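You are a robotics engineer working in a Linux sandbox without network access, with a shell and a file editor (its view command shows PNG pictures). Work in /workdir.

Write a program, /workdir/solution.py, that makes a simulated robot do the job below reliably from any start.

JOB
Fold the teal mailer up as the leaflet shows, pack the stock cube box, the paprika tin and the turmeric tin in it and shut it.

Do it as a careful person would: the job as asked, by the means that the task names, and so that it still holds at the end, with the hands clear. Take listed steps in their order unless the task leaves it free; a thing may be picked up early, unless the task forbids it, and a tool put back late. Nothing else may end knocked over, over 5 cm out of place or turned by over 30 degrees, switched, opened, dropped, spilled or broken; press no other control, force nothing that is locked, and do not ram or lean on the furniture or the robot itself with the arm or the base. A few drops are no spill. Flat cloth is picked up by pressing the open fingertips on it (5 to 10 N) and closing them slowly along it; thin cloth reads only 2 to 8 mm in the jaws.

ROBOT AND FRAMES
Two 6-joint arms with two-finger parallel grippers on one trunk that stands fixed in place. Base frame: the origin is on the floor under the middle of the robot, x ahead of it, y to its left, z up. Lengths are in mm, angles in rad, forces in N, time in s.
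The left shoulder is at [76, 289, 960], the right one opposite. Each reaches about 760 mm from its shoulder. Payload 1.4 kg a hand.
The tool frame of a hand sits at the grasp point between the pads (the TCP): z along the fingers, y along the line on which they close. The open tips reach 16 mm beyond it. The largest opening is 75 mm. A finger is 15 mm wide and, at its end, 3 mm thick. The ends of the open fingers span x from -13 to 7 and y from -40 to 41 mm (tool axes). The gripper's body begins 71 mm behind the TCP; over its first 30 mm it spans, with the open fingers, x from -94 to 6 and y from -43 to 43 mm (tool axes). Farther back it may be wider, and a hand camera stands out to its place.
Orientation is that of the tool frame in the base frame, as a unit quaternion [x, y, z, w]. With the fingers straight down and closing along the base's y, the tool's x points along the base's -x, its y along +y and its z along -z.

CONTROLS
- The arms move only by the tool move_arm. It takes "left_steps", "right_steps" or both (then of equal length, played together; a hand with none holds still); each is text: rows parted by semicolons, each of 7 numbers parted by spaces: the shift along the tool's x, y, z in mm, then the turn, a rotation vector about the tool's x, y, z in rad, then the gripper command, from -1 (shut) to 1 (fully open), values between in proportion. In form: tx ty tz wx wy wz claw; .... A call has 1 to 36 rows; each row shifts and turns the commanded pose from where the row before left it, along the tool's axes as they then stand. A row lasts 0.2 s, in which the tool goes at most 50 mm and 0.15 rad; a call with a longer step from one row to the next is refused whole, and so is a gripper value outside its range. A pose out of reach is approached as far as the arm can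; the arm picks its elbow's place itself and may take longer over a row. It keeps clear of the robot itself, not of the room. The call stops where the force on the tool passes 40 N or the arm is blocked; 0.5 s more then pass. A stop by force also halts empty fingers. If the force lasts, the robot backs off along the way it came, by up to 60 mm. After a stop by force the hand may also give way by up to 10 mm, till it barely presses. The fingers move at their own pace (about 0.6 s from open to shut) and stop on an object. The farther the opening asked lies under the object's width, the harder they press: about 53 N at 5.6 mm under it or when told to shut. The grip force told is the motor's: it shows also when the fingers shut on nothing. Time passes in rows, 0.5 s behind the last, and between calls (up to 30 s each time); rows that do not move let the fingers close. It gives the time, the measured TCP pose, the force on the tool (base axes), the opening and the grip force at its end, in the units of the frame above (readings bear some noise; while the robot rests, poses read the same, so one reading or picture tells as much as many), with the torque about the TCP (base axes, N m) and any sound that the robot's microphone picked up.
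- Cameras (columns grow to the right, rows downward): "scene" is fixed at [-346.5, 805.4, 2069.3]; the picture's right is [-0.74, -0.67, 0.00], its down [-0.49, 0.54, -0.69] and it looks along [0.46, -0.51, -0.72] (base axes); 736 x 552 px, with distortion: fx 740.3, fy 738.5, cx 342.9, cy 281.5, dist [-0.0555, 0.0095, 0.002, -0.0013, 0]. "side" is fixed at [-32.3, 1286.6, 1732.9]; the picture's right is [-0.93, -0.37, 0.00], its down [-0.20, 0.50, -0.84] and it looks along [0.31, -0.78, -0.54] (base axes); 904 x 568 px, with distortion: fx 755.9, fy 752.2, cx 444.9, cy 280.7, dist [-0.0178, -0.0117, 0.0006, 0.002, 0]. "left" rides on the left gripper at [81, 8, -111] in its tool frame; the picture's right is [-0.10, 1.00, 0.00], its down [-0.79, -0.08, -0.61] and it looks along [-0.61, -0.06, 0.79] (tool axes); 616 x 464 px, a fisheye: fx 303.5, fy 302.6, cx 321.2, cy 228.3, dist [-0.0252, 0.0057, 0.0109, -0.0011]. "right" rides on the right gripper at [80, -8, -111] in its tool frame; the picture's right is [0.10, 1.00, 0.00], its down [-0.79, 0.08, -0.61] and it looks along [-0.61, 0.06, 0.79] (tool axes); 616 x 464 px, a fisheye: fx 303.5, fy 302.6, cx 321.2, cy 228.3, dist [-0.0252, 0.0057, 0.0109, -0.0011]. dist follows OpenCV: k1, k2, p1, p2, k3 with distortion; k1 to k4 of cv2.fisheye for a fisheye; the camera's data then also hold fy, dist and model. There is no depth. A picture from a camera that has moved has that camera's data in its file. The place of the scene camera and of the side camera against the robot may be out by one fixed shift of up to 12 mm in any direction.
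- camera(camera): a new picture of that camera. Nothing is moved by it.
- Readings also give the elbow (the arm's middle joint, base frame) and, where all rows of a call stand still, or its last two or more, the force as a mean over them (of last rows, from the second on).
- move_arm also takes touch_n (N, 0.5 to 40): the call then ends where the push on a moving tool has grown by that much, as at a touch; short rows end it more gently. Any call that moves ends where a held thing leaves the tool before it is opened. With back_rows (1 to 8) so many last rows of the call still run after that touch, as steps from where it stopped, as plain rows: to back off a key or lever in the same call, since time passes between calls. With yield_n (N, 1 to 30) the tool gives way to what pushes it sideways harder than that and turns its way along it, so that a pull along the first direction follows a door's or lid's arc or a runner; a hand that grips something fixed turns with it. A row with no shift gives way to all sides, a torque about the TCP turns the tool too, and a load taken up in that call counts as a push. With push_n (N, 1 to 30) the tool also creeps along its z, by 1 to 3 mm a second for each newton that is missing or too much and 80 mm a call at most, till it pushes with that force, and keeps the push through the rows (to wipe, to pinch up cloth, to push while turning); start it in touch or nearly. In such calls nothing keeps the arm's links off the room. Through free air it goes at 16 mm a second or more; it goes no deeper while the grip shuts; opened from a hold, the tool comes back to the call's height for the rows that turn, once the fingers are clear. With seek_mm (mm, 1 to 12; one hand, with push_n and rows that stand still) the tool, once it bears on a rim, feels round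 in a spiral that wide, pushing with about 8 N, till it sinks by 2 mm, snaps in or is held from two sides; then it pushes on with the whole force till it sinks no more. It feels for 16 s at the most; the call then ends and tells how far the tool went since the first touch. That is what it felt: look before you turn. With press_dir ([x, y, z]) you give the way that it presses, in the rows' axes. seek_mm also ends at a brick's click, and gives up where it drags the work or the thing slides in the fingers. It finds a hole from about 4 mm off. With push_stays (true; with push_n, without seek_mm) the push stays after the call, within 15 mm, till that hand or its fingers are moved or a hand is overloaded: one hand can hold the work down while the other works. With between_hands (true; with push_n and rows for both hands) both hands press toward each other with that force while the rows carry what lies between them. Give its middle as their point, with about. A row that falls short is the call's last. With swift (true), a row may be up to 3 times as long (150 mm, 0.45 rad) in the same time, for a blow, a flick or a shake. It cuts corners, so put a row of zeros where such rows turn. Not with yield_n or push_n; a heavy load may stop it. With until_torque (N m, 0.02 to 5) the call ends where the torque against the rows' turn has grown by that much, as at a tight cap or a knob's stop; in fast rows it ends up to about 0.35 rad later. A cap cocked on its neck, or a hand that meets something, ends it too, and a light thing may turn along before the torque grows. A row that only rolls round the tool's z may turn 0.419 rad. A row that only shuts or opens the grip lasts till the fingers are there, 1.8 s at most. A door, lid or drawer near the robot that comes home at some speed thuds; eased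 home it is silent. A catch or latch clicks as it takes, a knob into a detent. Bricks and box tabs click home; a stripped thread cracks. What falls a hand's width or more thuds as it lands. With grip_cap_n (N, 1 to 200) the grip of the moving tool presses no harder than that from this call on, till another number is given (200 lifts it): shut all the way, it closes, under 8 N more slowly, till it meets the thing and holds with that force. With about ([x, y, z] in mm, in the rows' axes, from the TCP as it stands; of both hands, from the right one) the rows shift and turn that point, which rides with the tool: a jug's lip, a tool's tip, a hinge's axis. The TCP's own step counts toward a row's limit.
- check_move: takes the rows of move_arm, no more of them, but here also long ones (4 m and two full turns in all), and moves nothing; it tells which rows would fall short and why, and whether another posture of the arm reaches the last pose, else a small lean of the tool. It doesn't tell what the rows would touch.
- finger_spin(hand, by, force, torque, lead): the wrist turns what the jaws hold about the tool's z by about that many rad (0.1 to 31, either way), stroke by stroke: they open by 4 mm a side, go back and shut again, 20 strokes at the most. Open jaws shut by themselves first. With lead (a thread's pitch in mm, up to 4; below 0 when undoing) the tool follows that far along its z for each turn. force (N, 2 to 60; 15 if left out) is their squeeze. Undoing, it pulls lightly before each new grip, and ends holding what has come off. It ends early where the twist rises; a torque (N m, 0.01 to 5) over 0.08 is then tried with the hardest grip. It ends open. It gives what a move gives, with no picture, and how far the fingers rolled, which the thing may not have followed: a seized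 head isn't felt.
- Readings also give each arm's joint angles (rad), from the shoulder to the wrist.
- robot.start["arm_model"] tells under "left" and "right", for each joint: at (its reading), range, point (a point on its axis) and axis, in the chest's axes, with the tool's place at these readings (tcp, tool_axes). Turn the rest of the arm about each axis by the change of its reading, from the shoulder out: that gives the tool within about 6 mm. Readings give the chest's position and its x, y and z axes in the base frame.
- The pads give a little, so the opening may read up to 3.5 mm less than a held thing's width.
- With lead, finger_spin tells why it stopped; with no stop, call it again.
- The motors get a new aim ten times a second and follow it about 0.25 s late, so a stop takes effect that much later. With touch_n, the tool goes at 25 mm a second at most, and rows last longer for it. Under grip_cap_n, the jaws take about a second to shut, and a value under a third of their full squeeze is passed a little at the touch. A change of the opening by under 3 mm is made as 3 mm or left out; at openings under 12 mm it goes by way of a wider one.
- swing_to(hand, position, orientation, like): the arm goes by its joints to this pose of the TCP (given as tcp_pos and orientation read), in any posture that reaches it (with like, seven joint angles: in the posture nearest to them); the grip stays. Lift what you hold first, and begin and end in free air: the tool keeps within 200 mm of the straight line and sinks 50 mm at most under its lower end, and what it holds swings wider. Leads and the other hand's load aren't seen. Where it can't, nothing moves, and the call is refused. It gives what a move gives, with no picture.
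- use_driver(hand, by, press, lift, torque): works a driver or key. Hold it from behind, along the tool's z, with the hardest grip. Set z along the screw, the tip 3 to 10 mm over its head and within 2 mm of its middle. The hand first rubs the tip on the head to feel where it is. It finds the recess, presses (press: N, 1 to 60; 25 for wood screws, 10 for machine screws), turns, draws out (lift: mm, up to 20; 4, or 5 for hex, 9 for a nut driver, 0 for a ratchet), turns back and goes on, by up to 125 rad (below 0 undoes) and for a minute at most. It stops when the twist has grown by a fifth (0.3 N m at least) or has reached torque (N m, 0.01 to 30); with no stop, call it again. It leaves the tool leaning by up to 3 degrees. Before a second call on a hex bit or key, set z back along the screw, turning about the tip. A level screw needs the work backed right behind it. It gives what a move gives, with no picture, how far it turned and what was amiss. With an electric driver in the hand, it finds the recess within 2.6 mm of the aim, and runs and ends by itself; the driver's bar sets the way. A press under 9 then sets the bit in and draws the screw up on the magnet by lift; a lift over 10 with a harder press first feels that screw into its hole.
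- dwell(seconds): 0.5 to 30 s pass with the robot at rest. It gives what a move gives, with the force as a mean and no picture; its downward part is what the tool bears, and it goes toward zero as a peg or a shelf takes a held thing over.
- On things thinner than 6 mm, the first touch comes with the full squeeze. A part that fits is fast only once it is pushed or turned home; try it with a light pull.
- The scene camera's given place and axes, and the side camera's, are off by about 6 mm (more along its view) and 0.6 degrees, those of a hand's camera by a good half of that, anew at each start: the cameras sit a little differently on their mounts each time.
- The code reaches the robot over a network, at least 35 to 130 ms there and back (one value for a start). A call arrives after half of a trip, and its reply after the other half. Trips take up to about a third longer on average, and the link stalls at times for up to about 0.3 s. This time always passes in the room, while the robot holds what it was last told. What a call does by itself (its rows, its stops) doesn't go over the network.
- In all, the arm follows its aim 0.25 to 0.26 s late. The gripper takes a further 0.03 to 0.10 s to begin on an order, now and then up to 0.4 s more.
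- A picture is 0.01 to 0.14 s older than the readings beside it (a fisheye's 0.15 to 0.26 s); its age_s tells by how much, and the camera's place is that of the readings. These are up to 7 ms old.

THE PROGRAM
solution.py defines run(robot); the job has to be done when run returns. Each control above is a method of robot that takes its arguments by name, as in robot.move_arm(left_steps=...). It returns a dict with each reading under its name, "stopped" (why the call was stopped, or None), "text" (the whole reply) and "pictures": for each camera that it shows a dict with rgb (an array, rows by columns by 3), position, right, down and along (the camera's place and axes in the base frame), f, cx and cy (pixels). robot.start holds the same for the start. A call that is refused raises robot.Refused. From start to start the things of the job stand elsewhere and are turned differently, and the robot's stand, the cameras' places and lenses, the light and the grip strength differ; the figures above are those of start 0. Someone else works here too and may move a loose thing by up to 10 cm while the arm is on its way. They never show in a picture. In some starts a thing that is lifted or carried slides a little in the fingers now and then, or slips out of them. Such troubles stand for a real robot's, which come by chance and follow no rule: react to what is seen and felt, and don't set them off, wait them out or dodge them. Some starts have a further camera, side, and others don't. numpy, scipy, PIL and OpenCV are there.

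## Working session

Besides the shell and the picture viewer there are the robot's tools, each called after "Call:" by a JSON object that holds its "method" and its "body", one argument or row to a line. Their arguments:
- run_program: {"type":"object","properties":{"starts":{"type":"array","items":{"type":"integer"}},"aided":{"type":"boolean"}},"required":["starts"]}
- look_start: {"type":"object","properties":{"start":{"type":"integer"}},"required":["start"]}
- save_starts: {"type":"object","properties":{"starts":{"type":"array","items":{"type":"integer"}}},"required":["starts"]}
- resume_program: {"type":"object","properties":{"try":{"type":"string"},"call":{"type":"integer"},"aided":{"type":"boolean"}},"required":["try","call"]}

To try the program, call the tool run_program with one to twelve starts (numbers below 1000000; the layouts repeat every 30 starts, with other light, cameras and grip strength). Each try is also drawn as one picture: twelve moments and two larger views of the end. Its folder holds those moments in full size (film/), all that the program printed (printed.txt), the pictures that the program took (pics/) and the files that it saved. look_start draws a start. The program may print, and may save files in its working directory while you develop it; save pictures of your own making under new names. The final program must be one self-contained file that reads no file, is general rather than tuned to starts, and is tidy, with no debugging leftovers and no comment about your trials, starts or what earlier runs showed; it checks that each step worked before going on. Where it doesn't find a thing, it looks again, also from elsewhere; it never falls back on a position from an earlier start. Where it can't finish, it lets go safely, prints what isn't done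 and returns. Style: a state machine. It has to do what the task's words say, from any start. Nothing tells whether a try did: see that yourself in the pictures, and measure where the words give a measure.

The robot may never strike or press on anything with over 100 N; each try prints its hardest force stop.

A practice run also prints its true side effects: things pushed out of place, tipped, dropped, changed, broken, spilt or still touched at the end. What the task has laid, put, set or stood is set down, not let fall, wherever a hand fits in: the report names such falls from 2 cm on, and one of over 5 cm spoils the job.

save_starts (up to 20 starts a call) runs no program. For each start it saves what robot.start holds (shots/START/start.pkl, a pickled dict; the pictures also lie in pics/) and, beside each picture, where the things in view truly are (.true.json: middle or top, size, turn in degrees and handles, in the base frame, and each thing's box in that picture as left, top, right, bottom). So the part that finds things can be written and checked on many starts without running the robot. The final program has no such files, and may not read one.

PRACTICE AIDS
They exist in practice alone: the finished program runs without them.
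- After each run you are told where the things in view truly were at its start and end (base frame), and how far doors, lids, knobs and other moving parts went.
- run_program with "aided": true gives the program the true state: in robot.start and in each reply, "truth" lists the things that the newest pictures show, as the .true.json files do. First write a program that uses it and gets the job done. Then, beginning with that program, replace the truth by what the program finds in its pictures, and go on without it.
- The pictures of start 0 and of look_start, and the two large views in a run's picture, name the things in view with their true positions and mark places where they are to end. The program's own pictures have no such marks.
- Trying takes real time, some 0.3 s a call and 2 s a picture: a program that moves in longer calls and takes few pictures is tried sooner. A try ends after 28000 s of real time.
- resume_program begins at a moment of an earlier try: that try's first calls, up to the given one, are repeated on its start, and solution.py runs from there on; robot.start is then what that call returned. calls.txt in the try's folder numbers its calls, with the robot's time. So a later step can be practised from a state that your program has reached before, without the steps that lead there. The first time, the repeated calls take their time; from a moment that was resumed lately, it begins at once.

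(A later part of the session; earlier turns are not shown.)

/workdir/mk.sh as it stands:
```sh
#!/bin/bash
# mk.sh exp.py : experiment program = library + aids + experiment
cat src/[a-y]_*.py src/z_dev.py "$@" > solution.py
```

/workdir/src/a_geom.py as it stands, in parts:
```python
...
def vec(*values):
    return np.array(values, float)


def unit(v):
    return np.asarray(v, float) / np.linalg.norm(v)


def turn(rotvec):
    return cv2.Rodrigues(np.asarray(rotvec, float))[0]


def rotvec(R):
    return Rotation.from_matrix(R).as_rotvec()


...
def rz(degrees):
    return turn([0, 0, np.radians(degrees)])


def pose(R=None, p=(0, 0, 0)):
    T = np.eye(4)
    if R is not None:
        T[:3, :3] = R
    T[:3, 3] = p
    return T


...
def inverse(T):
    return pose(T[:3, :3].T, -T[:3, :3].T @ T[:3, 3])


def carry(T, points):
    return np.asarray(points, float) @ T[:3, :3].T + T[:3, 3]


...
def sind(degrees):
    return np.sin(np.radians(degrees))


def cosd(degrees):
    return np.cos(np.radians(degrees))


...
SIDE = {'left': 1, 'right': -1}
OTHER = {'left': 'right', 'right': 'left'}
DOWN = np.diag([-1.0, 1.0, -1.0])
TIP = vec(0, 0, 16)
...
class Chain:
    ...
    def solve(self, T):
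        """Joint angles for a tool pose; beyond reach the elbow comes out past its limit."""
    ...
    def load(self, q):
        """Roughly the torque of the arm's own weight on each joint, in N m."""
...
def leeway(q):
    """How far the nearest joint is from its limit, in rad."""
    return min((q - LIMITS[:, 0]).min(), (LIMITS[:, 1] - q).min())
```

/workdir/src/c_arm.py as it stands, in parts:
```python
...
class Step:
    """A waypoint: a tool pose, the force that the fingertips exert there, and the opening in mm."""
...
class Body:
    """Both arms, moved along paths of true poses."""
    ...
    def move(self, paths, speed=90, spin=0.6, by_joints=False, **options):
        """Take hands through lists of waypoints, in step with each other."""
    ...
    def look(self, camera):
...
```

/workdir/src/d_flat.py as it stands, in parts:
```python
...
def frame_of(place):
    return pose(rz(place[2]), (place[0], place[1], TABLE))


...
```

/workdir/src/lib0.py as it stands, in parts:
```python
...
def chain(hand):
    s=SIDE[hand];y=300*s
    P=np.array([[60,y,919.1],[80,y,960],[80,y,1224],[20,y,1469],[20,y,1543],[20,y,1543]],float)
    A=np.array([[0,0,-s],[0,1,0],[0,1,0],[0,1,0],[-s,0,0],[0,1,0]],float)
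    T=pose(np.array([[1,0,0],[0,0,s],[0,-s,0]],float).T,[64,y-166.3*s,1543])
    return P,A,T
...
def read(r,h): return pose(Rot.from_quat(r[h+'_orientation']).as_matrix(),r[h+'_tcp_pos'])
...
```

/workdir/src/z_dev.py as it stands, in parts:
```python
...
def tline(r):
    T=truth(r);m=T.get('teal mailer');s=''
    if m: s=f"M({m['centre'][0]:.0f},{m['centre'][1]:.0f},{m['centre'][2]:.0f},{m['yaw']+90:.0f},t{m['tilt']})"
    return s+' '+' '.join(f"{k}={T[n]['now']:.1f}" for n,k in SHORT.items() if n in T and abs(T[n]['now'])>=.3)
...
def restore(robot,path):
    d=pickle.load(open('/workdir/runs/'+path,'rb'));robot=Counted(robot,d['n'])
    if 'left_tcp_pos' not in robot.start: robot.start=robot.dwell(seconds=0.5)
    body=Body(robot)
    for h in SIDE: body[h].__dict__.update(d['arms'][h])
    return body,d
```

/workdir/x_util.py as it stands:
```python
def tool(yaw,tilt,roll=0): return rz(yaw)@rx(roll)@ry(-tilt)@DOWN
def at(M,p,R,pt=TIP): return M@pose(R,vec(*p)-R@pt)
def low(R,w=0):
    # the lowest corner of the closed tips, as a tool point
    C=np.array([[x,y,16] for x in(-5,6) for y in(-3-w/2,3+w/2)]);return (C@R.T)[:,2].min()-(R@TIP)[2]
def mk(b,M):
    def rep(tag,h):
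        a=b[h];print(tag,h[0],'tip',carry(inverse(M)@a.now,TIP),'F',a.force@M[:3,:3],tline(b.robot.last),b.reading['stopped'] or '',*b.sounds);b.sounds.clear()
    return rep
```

Call:
{"method": "resume_program", "body": {
  "try": "007_start11",
  "call": 35,
  "aided": true
}}

```text
start 11: the program ran to its end; ended at 138 s after 36 calls; force stops 0; side effects: kit box is still touched; picture: runs/013_start11/film.png
truly, at the start (base frame, mm): teal mailer middle [364.0, 84.0, 741.0], turned -96.0 degrees; stock cube box middle [683.0, -249.0, 762.0], turned -71.0 degrees; teal mailer inside top [368.0, 84.0, 743.0], turned -96.0 degrees; paprika tin middle [603.0, -277.0, 762.0], turned -71.0 degrees; turmeric tin middle [523.0, -305.0, 762.0], turned -71.0 degrees; teal mailer front wall middle [277.0, 93.0, 741.0], turned to 0.0 degrees (shut 90.0, open 0.0); teal mailer right front ear middle [265.0, -27.0, 741.0], turned to -0.0 degrees (shut 90.0, open 0.0); teal mailer right outer wall middle [351.0, -43.0, 741.0], turned to -0.0 degrees (shut 90.0, open 0.0); teal mailer right wall top middle [347.0, -75.0, 741.0], turned to 0.0 degrees (shut 90.0, open 0.0); teal mailer right inner wall middle [344.0, -107.0, 741.0], turned to 0.0 degrees (shut 90.0, open 0.0); teal mailer left front ear middle [290.0, 214.0, 741.0], turned to -0.0 degrees (shut 90.0, open 0.0); teal mailer back wall middle [452.0, 75.0, 741.0], turned to -0.0 degrees (shut 90.0, open 0.0); teal mailer right back ear middle [437.0, -45.0, 741.0], turned to 0.0 degrees (shut 90.0, open 0.0); teal mailer left outer wall middle [377.0, 211.0, 741.0], turned to -0.0 degrees (shut 90.0, open 0.0); teal mailer left wall top middle [381.0, 243.0, 741.0], turned to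 0.0 degrees (shut 90.0, open 0.0); teal mailer left back ear middle [463.0, 195.0, 741.0], turned to 0.0 degrees (shut 90.0, open 0.0)
truly, at the end (base frame, mm): teal mailer middle [365.0, 86.0, 741.0], turned -96.0 degrees; stock cube box middle [683.0, -249.0, 762.0], turned -71.0 degrees; teal mailer inside top [369.0, 85.0, 743.0], turned -96.0 degrees; paprika tin middle [603.0, -277.0, 762.0], turned -71.0 degrees; turmeric tin middle [523.0, -305.0, 762.0], turned -71.0 degrees; teal mailer right outer wall middle [352.0, -41.0, 742.0], turned to 0.0 degrees (shut 90.0, open 0.0); teal mailer left inner wall middle [385.0, 276.0, 742.0], turned to 0.3 degrees (shut 90.0, open 0.0); teal mailer left wall top middle [382.0, 245.0, 742.0], turned to 0.2 degrees (shut 90.0, open 0.0); teal mailer front wall middle [278.0, 95.0, 742.0], turned to 0.0 degrees (shut 90.0, open 0.0); teal mailer right front ear middle [266.0, -26.0, 742.0], turned to 0.0 degrees (shut 90.0, open 0.0); teal mailer right wall top middle [349.0, -73.0, 742.0], turned to -0.0 degrees (shut 90.0, open 0.0); teal mailer left outer wall middle [378.0, 212.0, 741.0], turned to 0.0 degrees (shut 90.0, open 0.0); teal mailer back wall middle [453.0, 77.0, 741.0], turned to 0.0 degrees (shut 90.0, open 0.0); teal mailer right back ear middle [439.0, -44.0, 742.0], turned to 0.0 degrees (shut 90.0, open 0.0); teal mailer right inner wall middle [345.0, -105.0, 742.0], turned to -0.0 degrees (shut 90.0, open 0.0); teal mailer left back ear middle [464.0, 197.0, 742.0], turned to -0.0 degrees (shut 90.0, open 0.0)
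truly, parts that move: teal mailer front wall turns from 90 (shut) to 0 (open) degrees: 0 at the start, 0 to 0 on the way, 0 at the end; teal mailer right front ear turns from 90 (shut) to 0 (open) degrees: -0 at the start, -0 to -0 on the way, 0 at the end; teal mailer right outer wall turns from 90 (shut) to 0 (open) degrees: -0 at the start, -0 to -0 on the way, 0 at the end; teal mailer right wall top turns from 90 (shut) to 0 (open) degrees: 0 at the start, 0 to 0 on the way, -0 at the end; teal mailer right inner wall turns from 90 (shut) to 0 (open) degrees: 0 at the start, 0 to 0 on the way, -0 at the end; teal mailer left front ear turns from 90 (shut) to 0 (open) degrees: -0 at the start, -0 to -0 on the way, 0 at the end; teal mailer back wall turns from 90 (shut) to 0 (open) degrees: -0 at the start, -0 to -0 on the way, 0 at the end; teal mailer right back ear turns from 90 (shut) to 0 (open) degrees: 0 at the start, 0 to 0 on the way, 0 at the end
up32 [ -1.4 212.3  28.3] [ 0.9  3.  -2.1] oL=7.3 tL=6.0 iL=5.4 
up45 [ -1.8 195.7  44. ] [-6.2 -2.8  0.6] iL=0.3 
in [ -1.  182.7  41.1] [-5.1 -3.   2.5] iL=0.3 
in [  0.2 167.7  28.2] [-4.5 -3.2  3.1] iL=0.3 
in [ -1.9 138.4  27.7] [ 4.2  2.  -2.5] iL=0.3 
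push60 [ -1.4 118.9  34.3] [ 3.7  2.4 -2.6] iL=0.3 
  back [ -1.4 216.   24.1] [-4.8 -3.3  2.3] iL=0.3 
   3s iL=0.3
push75 [ -0.9 108.3  35. ] [ 2.6  1.5 -1.7] iL=0.3 
  back [ -0.2 167.5  23.4] [-5.7 -3.   3.6] iL=0.3 
   3s iL=0.3
push90 [-2.5 98.5 34.4] [-0.3  0.6 -0.6] iL=0.3 
  back [ -0.5 147.7  24.3] [-5.2 -2.7  2.8] iL=0.3 
   3s iL=0.3
push105 [-2. 90. 34.] [ 3.   1.6 -2.6] iL=0.3 
  back [ -0.5 134.9  24.7] [-5.3 -4.3  2.2] iL=0.3 
   3s iL=0.3
push120 [-0.7 78.8 35.5] [ 4.2  2.  -2. ] iL=0.3 
  back [  0.9 124.2  24.7] [-0.3 -1.8  1.4] iL=0.3 
   3s iL=0.3
push135 [-0.6 62.6 34.9] [ 3.7  1.4 -1.8] iL=0.3 
  back [  0.6 114.5  24.1] [-5.3 -2.1  3. ] iL=0.3 
   3s iL=0.3
  back [  0.6 200.8  60.5] [ 0.2  0.6 -1.9] iL=0.3 
   30s M(365,86,741,-6,t0) iL=0.3
CHECKPOINT side call 71
```

```bash
cd /workdir && cat > e10.py <<'E'
def run(robot):
    b,d=restore(robot,'007_start11/ck_cal.pkl');M=frame_of(d['place']);rep=mk(b,M);W=M[:3,:3]
    R=tool(60,35);b.move({'right':Step(at(M,(-20,-50,60),R),width=0)},speed=200,by_joints=True)
    b.move({'right':[at(M,(-20,-50,6),R),Step(at(M,(-20,-50,5),R),(0,0,-20))]},speed=50)
    pt=vec(0,-3,16);F=9
    def P(v,w,lean): return at(M,(-80,v,w),tool(0,0,-lean),pt)
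    def r(t):
        a=b['left'];print(t,carry(inverse(M)@a.now,pt),a.force@W,tline(b.robot.last)[20:],b.reading['stopped'] or '',*b.sounds);b.sounds.clear()
    b.move({'left':Step(P(165,50,4),width=0)},speed=200,by_joints=True)
    b.move({'left':[P(158,4,4),Step(P(158,.5,4),(0,0,-2))]},speed=40);b.look('left')
    b.move({'left':[Step(P(148,.5,4),W@(0,-1,-2)),Step(P(148,.5,4),W@(0,-F,-1))]},speed=20);r('in')
    for th in(10,20,30,40,50):
        b.move({'left':Step(P(95+53*cosd(th),.5+53*sind(th),4),W@(0,-F*cosd(th+10),-F*sind(th-10)))},speed=30);r(f'th{th}')
    b.move({'left':P(160,45,10)},speed=30);r('free');b.look('side')
    b.move({'left':P(160,8,20)},speed=60)
    h=30
    for th in(60,75,90,105,120,135):
        v=95+h/np.tan(np.radians(th))+1.5/sind(th)
        b.move({'left':[P(140,10,30)]*(th==60)+[P(v,h,30)]},speed=40);r(f'push{th}')
        b.move({'left':P(95+h/np.tan(np.radians(th-35))+10,h-12,30)},speed=60);r('  back')
        b.robot.dwell(seconds=3);print('   3s',tline(b.robot.last)[20:])
    b.move({'left':P(200,60,30)},speed=60);r('  back')
    b.look('side');b.look('left')
    b.robot.dwell(seconds=30);print('   30s',tline(b.robot.last))
E
./mk.sh x_util.py e10.py
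```

```text
(no output)
```

Call:
{"method": "resume_program", "body": {
  "try": "007_start11",
  "call": 35,
  "aided": true
}}

```text
start 11: the program ran to its end; ended at 136 s after 36 calls; force stops 1, the hardest at 40 N; side effects: kit box is still touched; picture: runs/014_start11/film.png
truly, at the start (base frame, mm): teal mailer middle [364.0, 84.0, 741.0], turned -96.0 degrees; stock cube box middle [683.0, -249.0, 762.0], turned -71.0 degrees; teal mailer inside top [368.0, 84.0, 743.0], turned -96.0 degrees; paprika tin middle [603.0, -277.0, 762.0], turned -71.0 degrees; turmeric tin middle [523.0, -305.0, 762.0], turned -71.0 degrees; teal mailer front wall middle [277.0, 93.0, 741.0], turned to 0.0 degrees (shut 90.0, open 0.0); teal mailer right front ear middle [265.0, -27.0, 741.0], turned to -0.0 degrees (shut 90.0, open 0.0); teal mailer right outer wall middle [351.0, -43.0, 741.0], turned to -0.0 degrees (shut 90.0, open 0.0); teal mailer right wall top middle [347.0, -75.0, 741.0], turned to 0.0 degrees (shut 90.0, open 0.0); teal mailer right inner wall middle [344.0, -107.0, 741.0], turned to 0.0 degrees (shut 90.0, open 0.0); teal mailer left front ear middle [290.0, 214.0, 741.0], turned to -0.0 degrees (shut 90.0, open 0.0); teal mailer back wall middle [452.0, 75.0, 741.0], turned to -0.0 degrees (shut 90.0, open 0.0); teal mailer right back ear middle [437.0, -45.0, 741.0], turned to 0.0 degrees (shut 90.0, open 0.0); teal mailer left outer wall middle [377.0, 211.0, 741.0], turned to -0.0 degrees (shut 90.0, open 0.0); teal mailer left wall top middle [381.0, 243.0, 741.0], turned to 0.0 degrees (shut 90.0, open 0.0); teal mailer left back ear middle [463.0, 195.0, 741.0], turned to 0.0 degrees (shut 90.0, open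 0.0)
truly, at the end (base frame, mm): teal mailer middle [382.0, 43.0, 742.0], turned -88.0 degrees; stock cube box middle [683.0, -249.0, 762.0], turned -71.0 degrees; teal mailer inside top [386.0, 44.0, 743.0], turned -88.0 degrees; paprika tin middle [603.0, -277.0, 762.0], turned -71.0 degrees; turmeric tin middle [523.0, -305.0, 762.0], turned -71.0 degrees; teal mailer front wall middle [295.0, 40.0, 742.0], turned to 0.1 degrees (shut 90.0, open 0.0); teal mailer left inner wall middle [375.0, 235.0, 742.0], turned to -0.0 degrees (shut 90.0, open 0.0); teal mailer right front ear middle [300.0, -81.0, 742.0], turned to 0.1 degrees (shut 90.0, open 0.0); teal mailer right outer wall middle [387.0, -84.0, 742.0], turned to 0.0 degrees (shut 90.0, open 0.0); teal mailer left wall top middle [376.0, 203.0, 742.0], turned to 0.0 degrees (shut 90.0, open 0.0); teal mailer left front ear middle [291.0, 159.0, 751.0], turned to 22.3 degrees (shut 90.0, open 0.0); teal mailer back wall middle [470.0, 47.0, 742.0], turned to -0.0 degrees (shut 90.0, open 0.0); teal mailer left outer wall middle [378.0, 171.0, 742.0], turned to 0.0 degrees (shut 90.0, open 0.0); teal mailer right wall top middle [388.0, -116.0, 742.0], turned to -0.0 degrees (shut 90.0, open 0.0); teal mailer right back ear middle [474.0, -74.0, 742.0], turned to 0.1 degrees (shut 90.0, open 0.0); teal mailer right inner wall middle [390.0, -148.0, 742.0], turned to -0.0 degrees (shut 90.0, open 0.0)
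truly, parts that move: teal mailer front wall turns from 90 (shut) to 0 (open) degrees: 0 at the start, 0 to 0.1 on the way, 0.1 at the end; teal mailer right front ear turns from 90 (shut) to 0 (open) degrees: -0 at the start, -0 to 0.2 on the way, 0.1 at the end; teal mailer right outer wall turns from 90 (shut) to 0 (open) degrees: -0 at the start, -0 to 0.1 on the way, 0 at the end; teal mailer right wall top turns from 90 (shut) to 0 (open) degrees: 0 at the start, -0.1 to 0 on the way, -0 at the end; teal mailer right inner wall turns from 90 (shut) to 0 (open) degrees: 0 at the start, 0 to 0 on the way, -0 at the end; teal mailer left front ear turns from 90 (shut) to 0 (open) degrees: -0 at the start, -0 to 55.6 on the way, 22.3 at the end; teal mailer back wall turns from 90 (shut) to 0 (open) degrees: -0 at the start, -0 to -0 on the way, -0 at the end; teal mailer right back ear turns from 90 (shut) to 0 (open) degrees: 0 at the start, 0 to 0.2 on the way, 0.1 at the end
in [-83.6 146.7   0.6] [-1.3  8.2  5. ]  
th10 [-81.9 146.1  11.3] [ 0.4  7.4 -1.6] eLF=10.5 
th20 [-82.6 143.6  19.6] [-0.4  5.9 -2.2] eLF=19.7 
th30 [-82.7 140.9  27.4] [0.7 5.6 0. ] eLF=28.8 
th40 [-82.9 136.9  34.4] [0.8 4.6 0.3] eLF=37.7 
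th50 [-83.  132.   40.4] [ 0.9  4.1 -0.5] eLF=46.0 
free [-80.8 159.4  45.4] [-2.9 -0.7 -0.8] eLF=18.7 
push60 [-81.4 119.4  29.5] [ 3.8  2.5 -2.3] eLF=55.6 
  back [-81.4 173.   17. ] [-3.8 -2.7  2.1] eLF=24.8 
   3s eLF=24.8
push75 [-81.  139.2  26.4] [ 2.2 14.7  4.3] eLF=29.2 
  back [-82.6 145.3  14.9] [-1.9 -1.8  1.9] eLF=17.9 
   3s eLF=18.0
push90 [-81.7 138.   24.7] [ 0.4 16.1  6.1] eLF=29.6 
  back [-82.6 144.9  12.8] [-4.5  2.2  2.7] eLF=15.6 
   3s eLF=15.7
push105 [-82.1 139.6  20.5] [ 0.1 18.5  5.4] eLF=24.5 
  back [-82.7 145.1  10.4] [-2.4  4.8  2.1] eLF=13.2 
   3s eLF=13.3
push120 [-82.4 140.   17.7] [ 0.4 20.3  4. ] eLF=21.7 
  back [-82.6 144.7   7.1] [-2.3  6.4  3.5] eLF=9.7 
   3s eLF=9.8
push135 [-86.1 148.    9.7] [-1.6  0.5 -0.1] eLF=17.9 oL=0.5 stopped in row 5 (right hand): the force on the tool passed its limit at 40 N (the readings are from after the stop); the commanded pose is now the measured one
  back [-74.1  93.8  20.5] [-1.5 -0.2  3.4] LF=22.2 
   3s LF=22.3
  back [-77.6 196.   58. ] [ 0.4 -1.8 -1.3] LF=22.3 
   30s M(382,43,742,2,t0) eLF=22.3
```

```bash
cd /workdir && python3 - <<'E'
s=open('e10.py').read()
i=s.index("    for th in(10,20");
s=s[:i]+'''    b.move({'left':[Step(P(95+53*cosd(th),.5+53*sind(th),4),W@(0,-F*cosd(th+10),-F*sind(th-10))) for th in(10,20,30,40,50)]},speed=40);r('th50')
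    b.move({'left':P(160,45,10)},speed=30);r('free')
    b.move({'left':P(160,6,20)},speed=60)
    def dw(n): b.robot.dwell(seconds=n);print(f'   {n}s',tline(b.robot.last)[20:])
    h=30
    for th,hold in((60,0),(60,8),(90,0),(90,0),(90,8),(120,0),(120,8),(150,0),(150,8)):
        v=95+42*cosd(th)+1.5*sind(th);h=42*sind(th)+1.5-1.5*cosd(th)
        arc=[P(95+42*cosd(a),42*sind(a),30) for a in range(12,th,15)]
        b.move({'left':arc+[P(v,h,30)]},speed=80);r(f'push{th}')
        if hold: dw(hold)
        b.move({'left':arc[::-1]+[P(145,6,30)]},speed=80);r('  back')
        if hold: dw(hold)
    b.move({'left':P(200,60,30)},speed=60);r('  back')
    dw(30);b.look('left')
'''
open('e10.py','w').write(s)
E
./mk.sh x_util.py e10.py
```

```text
(no output)
```

Call:
{"method": "resume_program", "body": {
  "try": "007_start11",
  "call": 35,
  "aided": true
}}

```text
start 11: the program ran to its end; ended at 200 s after 38 calls; force stops 0; side effects: kit box is still touched; picture: runs/015_start11/film.png
truly, at the start (base frame, mm): teal mailer middle [364.0, 84.0, 741.0], turned -96.0 degrees; stock cube box middle [683.0, -249.0, 762.0], turned -71.0 degrees; teal mailer inside top [368.0, 84.0, 743.0], turned -96.0 degrees; paprika tin middle [603.0, -277.0, 762.0], turned -71.0 degrees; turmeric tin middle [523.0, -305.0, 762.0], turned -71.0 degrees; teal mailer front wall middle [277.0, 93.0, 741.0], turned to 0.0 degrees (shut 90.0, open 0.0); teal mailer right front ear middle [265.0, -27.0, 741.0], turned to -0.0 degrees (shut 90.0, open 0.0); teal mailer right outer wall middle [351.0, -43.0, 741.0], turned to -0.0 degrees (shut 90.0, open 0.0); teal mailer right wall top middle [347.0, -75.0, 741.0], turned to 0.0 degrees (shut 90.0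, open 0.0); teal mailer right inner wall middle [344.0, -107.0, 741.0], turned to 0.0 degrees (shut 90.0, open 0.0); teal mailer left front ear middle [290.0, 214.0, 741.0], turned to -0.0 degrees (shut 90.0, open 0.0); teal mailer back wall middle [452.0, 75.0, 741.0], turned to -0.0 degrees (shut 90.0, open 0.0); teal mailer right back ear middle [437.0, -45.0, 741.0], turned to 0.0 degrees (shut 90.0, open 0.0); teal mailer left outer wall middle [377.0, 211.0, 741.0], turned to -0.0 degrees (shut 90.0, open 0.0); teal mailer left wall top middle [381.0, 243.0, 741.0], turned to 0.0 degrees (shut 90.0, open 0.0); teal mailer left back ear middle [463.0, 195.0, 741.0], turned to 0.0 degrees (shut 90.0, open 0.0)
truly, at the end (base frame, mm): teal mailer middle [367.0, 88.0, 741.0], turned -96.0 degrees; stock cube box middle [683.0, -249.0, 762.0], turned -71.0 degrees; teal mailer inside top [371.0, 87.0, 743.0], turned -96.0 degrees; paprika tin middle [603.0, -277.0, 762.0], turned -71.0 degrees; turmeric tin middle [523.0, -305.0, 762.0], turned -71.0 degrees; teal mailer right outer wall middle [354.0, -39.0, 742.0], turned to 0.1 degrees (shut 90.0, open 0.0); teal mailer front wall middle [279.0, 97.0, 742.0], turned to 0.0 degrees (shut 90.0, open 0.0); teal mailer right front ear middle [268.0, -24.0, 742.0], turned to 0.0 degrees (shut 90.0, open 0.0); teal mailer right wall top middle [350.0, -71.0, 742.0], turned to -0.0 degrees (shut 90.0, open 0.0); teal mailer left inner wall middle [386.0, 278.0, 742.0], turned to -0.0 degrees (shut 90.0, open 0.0); teal mailer left wall top middle [383.0, 247.0, 742.0], turned to -0.0 degrees (shut 90.0, open 0.0); teal mailer left front ear middle [290.0, 191.0, 768.0], turned to 89.2 degrees (shut 90.0, open 0.0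); teal mailer back wall middle [454.0, 79.0, 742.0], turned to 0.0 degrees (shut 90.0, open 0.0); teal mailer right back ear middle [441.0, -42.0, 742.0], turned to 0.0 degrees (shut 90.0, open 0.0); teal mailer left outer wall middle [380.0, 215.0, 742.0], turned to 0.0 degrees (shut 90.0, open 0.0); teal mailer right inner wall middle [347.0, -103.0, 742.0], turned to -0.0 degrees (shut 90.0, open 0.0)
truly, parts that move: teal mailer front wall turns from 90 (shut) to 0 (open) degrees: 0 at the start, 0 to 0.1 on the way, 0 at the end; teal mailer right front ear turns from 90 (shut) to 0 (open) degrees: -0 at the start, -0 to -0 on the way, 0 at the end; teal mailer right outer wall turns from 90 (shut) to 0 (open) degrees: -0 at the start, -0 to 0.1 on the way, 0.1 at the end; teal mailer right wall top turns from 90 (shut) to 0 (open) degrees: 0 at the start, 0 to 0 on the way, -0 at the end; teal mailer right inner wall turns from 90 (shut) to 0 (open) degrees: 0 at the start, 0 to 0 on the way, -0 at the end; teal mailer left front ear turns from 90 (shut) to 0 (open) degrees: -0 at the start, -0 to 152.3 on the way, 89.2 at the end; teal mailer back wall turns from 90 (shut) to 0 (open) degrees: -0 at the start, -0 to -0 on the way, 0 at the end; teal mailer right back ear turns from 90 (shut) to 0 (open) degrees: 0 at the start, 0 to 0 on the way, 0 at the end
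in [-83.5 147.    0.6] [-0.5  6.3  4.3]  
th50 [-85.7 118.5  38.8] [-0.  -0.5 -2.1] eLF=13.9 
free [-80.7 160.2  45.9] [ 0.3 -1.7 -0.8] eLF=13.9 
push60 [-80.1 121.3  36.9] [ 4.6  2.6 -2.6] eLF=55.8 
  back [-82.9 146.3   5. ] [-1.6 -1.8  1.4] eLF=25.0 
push60 [-81.7 118.3  35.5] [-0.1  1.2 -1.9] eLF=58.6 
   8s eLF=59.2
  back [-81.3 145.9   5.9] [-0.5 -1.7 -0.6] eLF=32.6 
   8s eLF=32.6
push90 [-81.1  97.8  42.1] [ 2.1  2.1 -2.6] eLF=87.0 
  back [-81.5 147.3   6.2] [-0.7 -1.   2.5] eLF=42.3 
push90 [-81.8  98.   44.4] [ 2.8  1.5 -2.3] eLF=86.8 
  back [-81.8 147.5   5.1] [-1.6 -1.2  1.6] eLF=44.4 
push90 [-81.8  98.3  44.7] [ 2.3  1.6 -2.1] eLF=86.7 
   8s eLF=87.4
  back [-82.7 145.3   6.7] [-2.9 -2.   0.5] eLF=50.1 
   8s eLF=50.1
push120 [-81.1  76.   39.1] [ 1.9  1.7 -2.1] eLF=119.9 
  back [-82.  144.9   6.1] [-1.5 -1.1  2.5] eLF=60.6 
push120 [-82.4  75.4  39.9] [ 3.6  2.  -4. ] eLF=120.5 
   8s eLF=120.7
  back [-83.  144.8   6.2] [-3.2 -0.2  1.7] eLF=70.9 
   8s eLF=70.9
push150 [-83.3  59.1  24. ] [ 0.5  0.8 -1.6] eLF=152.3 
  back [-81.5 144.8   6.1] [-0.2 -1.1  0.1] eLF=79.1 
push150 [-82.8  59.9  25. ] [ 3.5  1.  -2. ] eLF=150.9 
   8s eLF=151.1
  back [-82.  145.2   6.9] [-1.8 -1.8  3. ] eLF=89.3 
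   8s eLF=89.3
  back [-80.4 199.5  61.1] [ 0.3  0.1 -1.3] eLF=89.3 
   30s eLF=89.2
```

```bash
cd /workdir
cat > e11.py <<'E'
import re,time
def rows_of(T0,Ts,claw):
    out=[];last=T0
    for B in Ts:
        D=inverse(last)@B;last=B
        out.append(' '.join(f'{v:.5f}' for v in (*D[:3,3],*rotvec(D[:3,:3]),claw)))
    return ';'.join(out)
def run(robot):
    b=Body(robot);rng=np.random.default_rng(int(abs(robot.start['left_tcp_pos'][0])*1000+abs(robot.start['right_tcp_pos'][1])*10));data=[]
    H={h:pose(DOWN,[380,330*SIDE[h],900]) for h in SIDE}
    b.move({h:[H[h]] for h in SIDE},speed=200,by_joints=True)
    width=rng.choice([0,75]);b.move({h:Step(H[h],width=width) for h in SIDE});claw=width/37.5-1
    def rnd(h,lo,hi):
        while True:
            az=rng.uniform(0,360);tl=rng.uniform(0,60)
            R=turn(np.radians(tl)*vec(cosd(az),sind(az),0))@rz(rng.uniform(-130,130)-SIDE[h]*25)@DOWN
            T=pose(R,rng.uniform(lo,hi)-R@TIP)
            if leeway(b[h].chain.solve(T))>.05: return T
    t0=time.time()
    for k in range(450):
        body=k%3==0
        if body:
            h=rng.choice(['left','right']);s=SIDE[h]
            while True:
                A=rnd(h,[300,-100 if s>0 else -400,740],[380,400 if s>0 else 200,900]);dirn=unit(vec(-1,rng.normal()*.3,rng.normal()*.3))
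                Ts=[pose(A[:3,:3],A[:3,3]+dirn*7*i) for i in range(36)]
                if all(leeway(b[h].chain.solve(T))>.01 for T in Ts[:25:4]): break
            P={h:Ts}
            if (s>0 and A[1,3]<0) or (s<0 and A[1,3]>0): pass
        else:
            h=rng.choice(['left','right']);o=OTHER[h];s=SIDE[h]
            while True:
                F=rnd(o,[300,-80,740],[500,220,880]);A=rnd(h,F[:3,3]-[60,60,40],F[:3,3]+[60,60,40]);dirn=unit(vec(rng.normal()*.6,s,abs(rng.normal())*.3))
                Ts=[pose(A[:3,:3],A[:3,3]+dirn*(280-8*i)) for i in range(36)]
                if all(leeway(b[h].chain.solve(T))>.01 for T in Ts[::4]): break
            P={h:Ts,o:[F]*36}
        try: r=robot.check_move(**{g+'_steps':rows_of(b[g].sent,P[g],claw) for g in P})
        except robot.Refused as e: print('refused',e);continue
        data.append(dict(P=P,H=H,text=r['text'],width=width,mover=h,body=body))
        if k<8: print(body,h,r['text'][:400])
    pickle.dump(data,open('guard.pkl','wb'));print(len(data),time.time()-t0)
E
./mk.sh x_util.py e11.py
```

```text
(no output)
```

Call:
{"method": "run_program", "body": {
  "starts": [11]
}}

```text
start 11: the program ran to its end; ended at 30 s after 452 calls; force stops 0; side effects: none; picture: runs/016_start11/film.png
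truly, at the start (base frame, mm): teal mailer middle [364.0, 84.0, 741.0], turned -96.0 degrees; stock cube box middle [683.0, -249.0, 762.0], turned -71.0 degrees; teal mailer inside top [368.0, 84.0, 743.0], turned -96.0 degrees; paprika tin middle [603.0, -277.0, 762.0], turned -71.0 degrees; turmeric tin middle [523.0, -305.0, 762.0], turned -71.0 degrees; teal mailer front wall middle [277.0, 93.0, 741.0], turned to 0.0 degrees (shut 90.0, open 0.0); teal mailer right front ear middle [265.0, -27.0, 741.0], turned to -0.0 degrees (shut 90.0, open 0.0); teal mailer right outer wall middle [351.0, -43.0, 741.0], turned to -0.0 degrees (shut 90.0, open 0.0); teal mailer right wall top middle [347.0, -75.0, 741.0], turned to 0.0 degrees (shut 90.0, open 0.0); teal mailer right inner wall middle [344.0, -107.0, 741.0], turned to 0.0 degrees (shut 90.0, open 0.0); teal mailer left front ear middle [290.0, 214.0, 741.0], turned to -0.0 degrees (shut 90.0, open 0.0); teal mailer back wall middle [452.0, 75.0, 741.0], turned to -0.0 degrees (shut 90.0, open 0.0); teal mailer right back ear middle [437.0, -45.0, 741.0], turned to 0.0 degrees (shut 90.0, open 0.0); teal mailer left outer wall middle [377.0, 211.0, 741.0], turned to -0.0 degrees (shut 90.0, open 0.0); teal mailer left wall top middle [381.0, 243.0, 741.0], turned to 0.0 degrees (shut 90.0, open 0.0); teal mailer left back ear middle [463.0, 195.0, 741.0], turned to 0.0 degrees (shut 90.0, open 0.0)
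truly, at the end (base frame, mm): teal mailer middle [364.0, 84.0, 741.0], turned -96.0 degrees; stock cube box middle [683.0, -249.0, 762.0], turned -71.0 degrees; teal mailer inside top [368.0, 84.0, 743.0], turned -96.0 degrees; paprika tin middle [603.0, -277.0, 762.0], turned -71.0 degrees; turmeric tin middle [523.0, -305.0, 762.0], turned -71.0 degrees; teal mailer left inner wall middle [384.0, 275.0, 741.0], turned to 0.0 degrees (shut 90.0, open 0.0); teal mailer left wall top middle [381.0, 243.0, 741.0], turned to 0.0 degrees (shut 90.0, open 0.0); teal mailer left outer wall middle [377.0, 211.0, 741.0], turned to -0.0 degrees (shut 90.0, open 0.0); teal mailer left front ear middle [290.0, 214.0, 741.0], turned to -0.0 degrees (shut 90.0, open 0.0); teal mailer left back ear middle [463.0, 195.0, 741.0], turned to 0.0 degrees (shut 90.0, open 0.0); teal mailer right inner wall middle [344.0, -107.0, 741.0], turned to 0.0 degrees (shut 90.0, open 0.0); goods board middle [603.0, -277.0, 746.0], turned -71.0 degrees; teal mailer left lid wing middle [550.0, 173.0, 741.0], turned to 0.0 degrees (shut 90.0, open 0.0); teal mailer right wall top middle [347.0, -75.0, 741.0], turned to 0.0 degrees (shut 90.0, open 0.0); red lead middle [606.0, -460.0, 743.0]; teal mailer front wall middle [277.0, 93.0, 741.0], turned to 0.0 degrees (shut 90.0, open 0.0)
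truly, parts that move: teal mailer front wall turns from 90 (shut) to 0 (open) degrees: 0 at the start, 0 to 0 on the way, 0 at the end; teal mailer right front ear turns from 90 (shut) to 0 (open) degrees: -0 at the start, -0 to -0 on the way, -0 at the end; teal mailer right outer wall turns from 90 (shut) to 0 (open) degrees: -0 at the start, -0 to -0 on the way, -0 at the end; teal mailer right wall top turns from 90 (shut) to 0 (open) degrees: 0 at the start, 0 to 0 on the way, 0 at the end; teal mailer right inner wall turns from 90 (shut) to 0 (open) degrees: 0 at the start, 0 to 0 on the way, 0 at the end; teal mailer left front ear turns from 90 (shut) to 0 (open) degrees: -0 at the start, -0 to -0 on the way, -0 at the end; teal mailer back wall turns from 90 (shut) to 0 (open) degrees: -0 at the start, -0 to -0 on the way, -0 at the end; teal mailer right back ear turns from 90 (shut) to 0 (open) degrees: 0 at the start, 0 to 0 on the way, 0 at the end
True left left hand would fall short: row 27, 28, 29, 30, 31, 32, 33, 34, 35, 36 (row 27: the arm would meet the robot's body; short by 6.0 mm and 0.0 rad; no clear posture reaches the last pose from here)
False left left hand would fall short: row 25, 26, 27, 28, 29, 30, 31, 32, 33, 34, 35, 36 (row 25: the arm would meet the other arm; short by 7.0 mm and 0.0 rad; another posture of the arm reaches the last pose)
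False right right hand would fall short: row 1, 2, 3, 4, 5, 6, 7, 8, 9, 10, 11, 12, 13, 14, 15, 16, 17, 18, 19, 20, 21, 22, 23, 24, 25, 26, 27, 28, 29, 30, 31, 32, 33, 34, 35, 36 (row 1: the arm would meet the robot's body; short by 143.0 mm and 0.785 rad; another posture of the arm reaches the last pose)
True left left hand would fall short: row 27, 28, 29, 30, 31, 32, 33, 34, 35, 36 (row 27: the arm would meet the robot's body; short by 6.0 mm and 0.0 rad; no clear posture reaches the last pose from here)
False left left hand would fall short: row 1, 2, 3, 4, 5, 6, 7, 8, 9, 10, 11, 12, 13, 14, 15, 16, 17, 18, 19, 20, 21, 22, 23, 24, 25, 26, 27, 28, 29, 30, 31, 32, 33, 34, 35, 36 (row 1: the arm would meet the robot's body; short by 6.0 mm and 0.017 rad; another posture of the arm reaches the last pose)
False left left hand would fall short: row 36 (row 36: the arm would meet the other arm; short by 11.0 mm and 0.0 rad; another posture of the arm reaches the last pose)
True left left hand would fall short: row 32, 33, 34, 35, 36 (row 32: the arm would meet the robot's body; short by 7.0 mm and 0.0 rad; no clear posture reaches the last pose from here)
False left every row is in reach
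450 292.3332521915436
```

```bash
cd /workdir && cat src/[a-y]_*.py > lib.py && python3 - <<'E'
import pickle,re,collections
D=pickle.load(open('runs/016_start11/guard.pkl','rb'))
c=collections.Counter()
for d in D:
    m=re.findall(r'(\w+) hand would fall short: [^(]*\(row (\d+): ([^;]*);',d['text'])
    c[(d['body'],tuple((h==d['mover'],int(r)==1,w) for h,r,w in m))]+=1
for k,v in c.most_common(): print(v,k)
print(D[0]['width'])
E
```

```text
172 (False, ((True, False, 'the arm would meet the other arm'),))
123 (True, ((True, False, "the arm would meet the robot's body"),))
100 (False, ())
19 (True, ())
18 (False, ((True, True, "the arm would meet the robot's body"),))
6 (True, ((True, True, "the arm would meet the robot's body"),))
4 (False, ((True, False, "the arm would meet the robot's body"),))
2 (True, ((True, False, 'joint 6 at its end (1 is at the shoulder)'),))
2 (False, ((True, False, 'the arm would meet the other arm'), (False, True, 'the arm would meet the other arm')))
1 (False, ((False, True, 'the arm would meet the other arm'), (True, True, 'the arm would meet the other arm')))
1 (False, ((False, True, "the arm would meet the robot's body"), (True, False, 'the arm would meet the other arm')))
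1 (False, ((False, True, 'joint 4 at its end (1 is at the shoulder)'), (True, False, 'the arm would meet the other arm')))
1 (False, ((False, True, "the arm would meet the robot's body"),))
0
```

```bash
cd /workdir && python3 - <<'E'
s=open('e11.py').read()
s=s.replace("for k in range(450):\n        body=k%3==0","for k in range(1200):\n        if k==600:\n            width=75-width;b.move({h:Step(H[h],width=width) for h in SIDE});claw=width/37.5-1\n        body=k%6==0").replace("dirn*(280-8*i)","dirn*(230-8*i)").replace("if k<8: print(body,h,r['text'][:400])","")
open('e11.py','w').write(s)
E
./mk.sh x_util.py e11.py
```

```text
(no output)
```

Call:
{"method": "run_program", "body": {
  "starts": [1,2]
}}

```text
start 1: the program ran to its end; ended at 58 s after 1203 calls; force stops 0; side effects: none; picture: runs/017_start1/film.png
truly, at the start (base frame, mm): teal mailer middle [408.0, 227.0, 741.0], turned -99.0 degrees; stock cube box middle [503.0, -135.0, 762.0], turned 90.0 degrees; teal mailer inside top [412.0, 227.0, 743.0], turned -99.0 degrees; paprika tin middle [588.0, -135.0, 762.0], turned 90.0 degrees; turmeric tin middle [673.0, -134.0, 762.0], turned 90.0 degrees; teal mailer front wall middle [321.0, 240.0, 741.0], turned to 0.0 degrees (shut 90.0, open 0.0); teal mailer right front ear middle [304.0, 120.0, 741.0], turned to -0.0 degrees (shut 90.0, open 0.0); teal mailer right outer wall middle [389.0, 101.0, 741.0], turned to -0.0 degrees (shut 90.0, open 0.0); teal mailer right wall top middle [384.0, 69.0, 741.0], turned to 0.0 degrees (shut 90.0, open 0.0); teal mailer back wall middle [495.0, 214.0, 741.0], turned to -0.0 degrees (shut 90.0, open 0.0); teal mailer left front ear middle [341.0, 360.0, 741.0], turned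 to -0.0 degrees (shut 90.0, open 0.0); teal mailer right inner wall middle [379.0, 38.0, 741.0], turned to 0.0 degrees (shut 90.0, open 0.0); teal mailer right back ear middle [476.0, 94.0, 741.0], turned to 0.0 degrees (shut 90.0, open 0.0); teal mailer left outer wall middle [427.0, 353.0, 741.0], turned to -0.0 degrees (shut 90.0, open 0.0); teal mailer left wall top middle [432.0, 385.0, 741.0], turned to 0.0 degrees (shut 90.0, open 0.0); teal mailer left back ear middle [512.0, 334.0, 741.0], turned to 0.0 degrees (shut 90.0, open 0.0)
truly, at the end (base frame, mm): teal mailer middle [408.0, 227.0, 741.0], turned -99.0 degrees; stock cube box middle [503.0, -135.0, 762.0], turned 90.0 degrees; teal mailer inside top [412.0, 227.0, 743.0], turned -99.0 degrees; paprika tin middle [588.0, -135.0, 762.0], turned 90.0 degrees; turmeric tin middle [673.0, -134.0, 762.0], turned 90.0 degrees; teal mailer left front ear middle [341.0, 360.0, 741.0], turned to -0.0 degrees (shut 90.0, open 0.0); teal mailer left outer wall middle [427.0, 353.0, 741.0], turned to -0.0 degrees (shut 90.0, open 0.0); teal mailer left wall top middle [432.0, 385.0, 741.0], turned to 0.0 degrees (shut 90.0, open 0.0); teal mailer left inner wall middle [437.0, 417.0, 741.0], turned to 0.0 degrees (shut 90.0, open 0.0); teal mailer front wall middle [321.0, 240.0, 741.0], turned to 0.0 degrees (shut 90.0, open 0.0); teal mailer left back ear middle [512.0, 334.0, 741.0], turned to 0.0 degrees (shut 90.0, open 0.0); teal mailer back wall middle [495.0, 214.0, 741.0], turned to -0.0 degrees (shut 90.0, open 0.0); teal mailer left lid wing middle [598.0, 308.0, 741.0], turned to 0.0 degrees (shut 90.0, open 0.0); teal mailer right front ear middle [304.0, 120.0, 741.0], turned to -0.0 degrees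 (shut 90.0, open 0.0); red lead middle [606.0, -360.0, 743.0]; teal mailer right outer wall middle [389.0, 101.0, 741.0], turned to -0.0 degrees (shut 90.0, open 0.0)
truly, parts that move: teal mailer front wall turns from 90 (shut) to 0 (open) degrees: 0 at the start, 0 to 0 on the way, 0 at the end; teal mailer right front ear turns from 90 (shut) to 0 (open) degrees: -0 at the start, -0 to -0 on the way, -0 at the end; teal mailer right outer wall turns from 90 (shut) to 0 (open) degrees: -0 at the start, -0 to -0 on the way, -0 at the end; teal mailer right wall top turns from 90 (shut) to 0 (open) degrees: 0 at the start, 0 to 0 on the way, 0 at the end; teal mailer back wall turns from 90 (shut) to 0 (open) degrees: -0 at the start, -0 to -0 on the way, -0 at the end; teal mailer left front ear turns from 90 (shut) to 0 (open) degrees: -0 at the start, -0 to -0 on the way, -0 at the end; teal mailer right inner wall turns from 90 (shut) to 0 (open) degrees: 0 at the start, 0 to 0 on the way, 0 at the end; teal mailer right back ear turns from 90 (shut) to 0 (open) degrees: 0 at the start, 0 to 0 on the way, 0 at the end
1200 844.5057649612427

start 2: the program ran to its end; ended at 159 s after 1203 calls; force stops 0; side effects: none; picture: runs/017_start2/film.png
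truly, at the start (base frame, mm): teal mailer middle [439.0, 197.0, 741.0], turned -80.0 degrees; stock cube box middle [432.0, -128.0, 762.0], turned 68.0 degrees; teal mailer inside top [443.0, 197.0, 743.0], turned -80.0 degrees; paprika tin middle [511.0, -159.0, 762.0], turned 68.0 degrees; turmeric tin middle [590.0, -191.0, 762.0], turned 68.0 degrees; teal mailer front wall middle [353.0, 181.0, 741.0], turned to 0.0 degrees (shut 90.0, open 0.0); teal mailer right front ear middle [376.0, 62.0, 741.0], turned to -0.0 degrees (shut 90.0, open 0.0); teal mailer left front ear middle [332.0, 300.0, 741.0], turned to -0.0 degrees (shut 90.0, open 0.0); teal mailer right outer wall middle [462.0, 71.0, 741.0], turned to -0.0 degrees (shut 90.0, open 0.0); teal mailer right wall top middle [468.0, 39.0, 741.0], turned to 0.0 degrees (shut 90.0, open 0.0); teal mailer left outer wall middle [417.0, 322.0, 741.0], turned to -0.0 degrees (shut 90.0, open 0.0); teal mailer right inner wall middle [474.0, 8.0, 741.0], turned to 0.0 degrees (shut 90.0, open 0.0); teal mailer back wall middle [526.0, 212.0, 741.0], turned to -0.0 degrees (shut 90.0, open 0.0); teal mailer left wall top middle [411.0, 354.0, 741.0], turned to 0.0 degrees (shut 90.0, open 0.0); teal mailer right back ear middle [546.0, 93.0, 741.0], turned to 0.0 degrees (shut 90.0, open 0.0); teal mailer left inner wall middle [405.0, 385.0, 741.0], turned to 0.0 degrees (shut 90.0, open 0.0)
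truly, at the end (base frame, mm): teal mailer middle [439.0, 197.0, 741.0], turned -80.0 degrees; stock cube box middle [432.0, -128.0, 762.0], turned 68.0 degrees; teal mailer inside top [443.0, 197.0, 743.0], turned -80.0 degrees; paprika tin middle [511.0, -159.0, 762.0], turned 68.0 degrees; turmeric tin middle [590.0, -191.0, 762.0], turned 68.0 degrees; teal mailer left wall top middle [411.0, 354.0, 741.0], turned to 0.0 degrees (shut 90.0, open 0.0); teal mailer left outer wall middle [417.0, 322.0, 741.0], turned to -0.0 degrees (shut 90.0, open 0.0); teal mailer left front ear middle [332.0, 300.0, 741.0], turned to -0.0 degrees (shut 90.0, open 0.0); teal mailer left inner wall middle [405.0, 385.0, 741.0], turned to 0.0 degrees (shut 90.0, open 0.0); teal mailer left back ear middle [503.0, 331.0, 741.0], turned to 0.0 degrees (shut 90.0, open 0.0); teal mailer front wall middle [353.0, 181.0, 741.0], turned to 0.0 degrees (shut 90.0, open 0.0); teal mailer back wall middle [526.0, 212.0, 741.0], turned to -0.0 degrees (shut 90.0, open 0.0); goods board middle [511.0, -159.0, 746.0], turned 68.0 degrees; teal mailer left lid wing middle [593.0, 335.0, 741.0], turned to 0.0 degrees (shut 90.0, open 0.0); teal mailer lid middle [611.0, 228.0, 741.0], turned to -0.0 degrees (shut 90.0, open 0.0); teal mailer right front ear middle [376.0, 62.0, 741.0], turned to -0.0 degrees (shut 90.0, open 0.0)
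truly, parts that move: teal mailer front wall turns from 90 (shut) to 0 (open) degrees: 0 at the start, 0 to 0 on the way, 0 at the end; teal mailer right front ear turns from 90 (shut) to 0 (open) degrees: -0 at the start, -0 to -0 on the way, -0 at the end; teal mailer left front ear turns from 90 (shut) to 0 (open) degrees: -0 at the start, -0 to -0 on the way, -0 at the end; teal mailer right outer wall turns from 90 (shut) to 0 (open) degrees: -0 at the start, -0 to -0 on the way, -0 at the end; teal mailer right wall top turns from 90 (shut) to 0 (open) degrees: 0 at the start, 0 to 0 on the way, 0 at the end; teal mailer left outer wall turns from 90 (shut) to 0 (open) degrees: -0 at the start, -0 to -0 on the way, -0 at the end; teal mailer right inner wall turns from 90 (shut) to 0 (open) degrees: 0 at the start, 0 to 0 on the way, 0 at the end; teal mailer back wall turns from 90 (shut) to 0 (open) degrees: -0 at the start, -0 to -0 on the way, -0 at the end
1200 901.9669041633606
```

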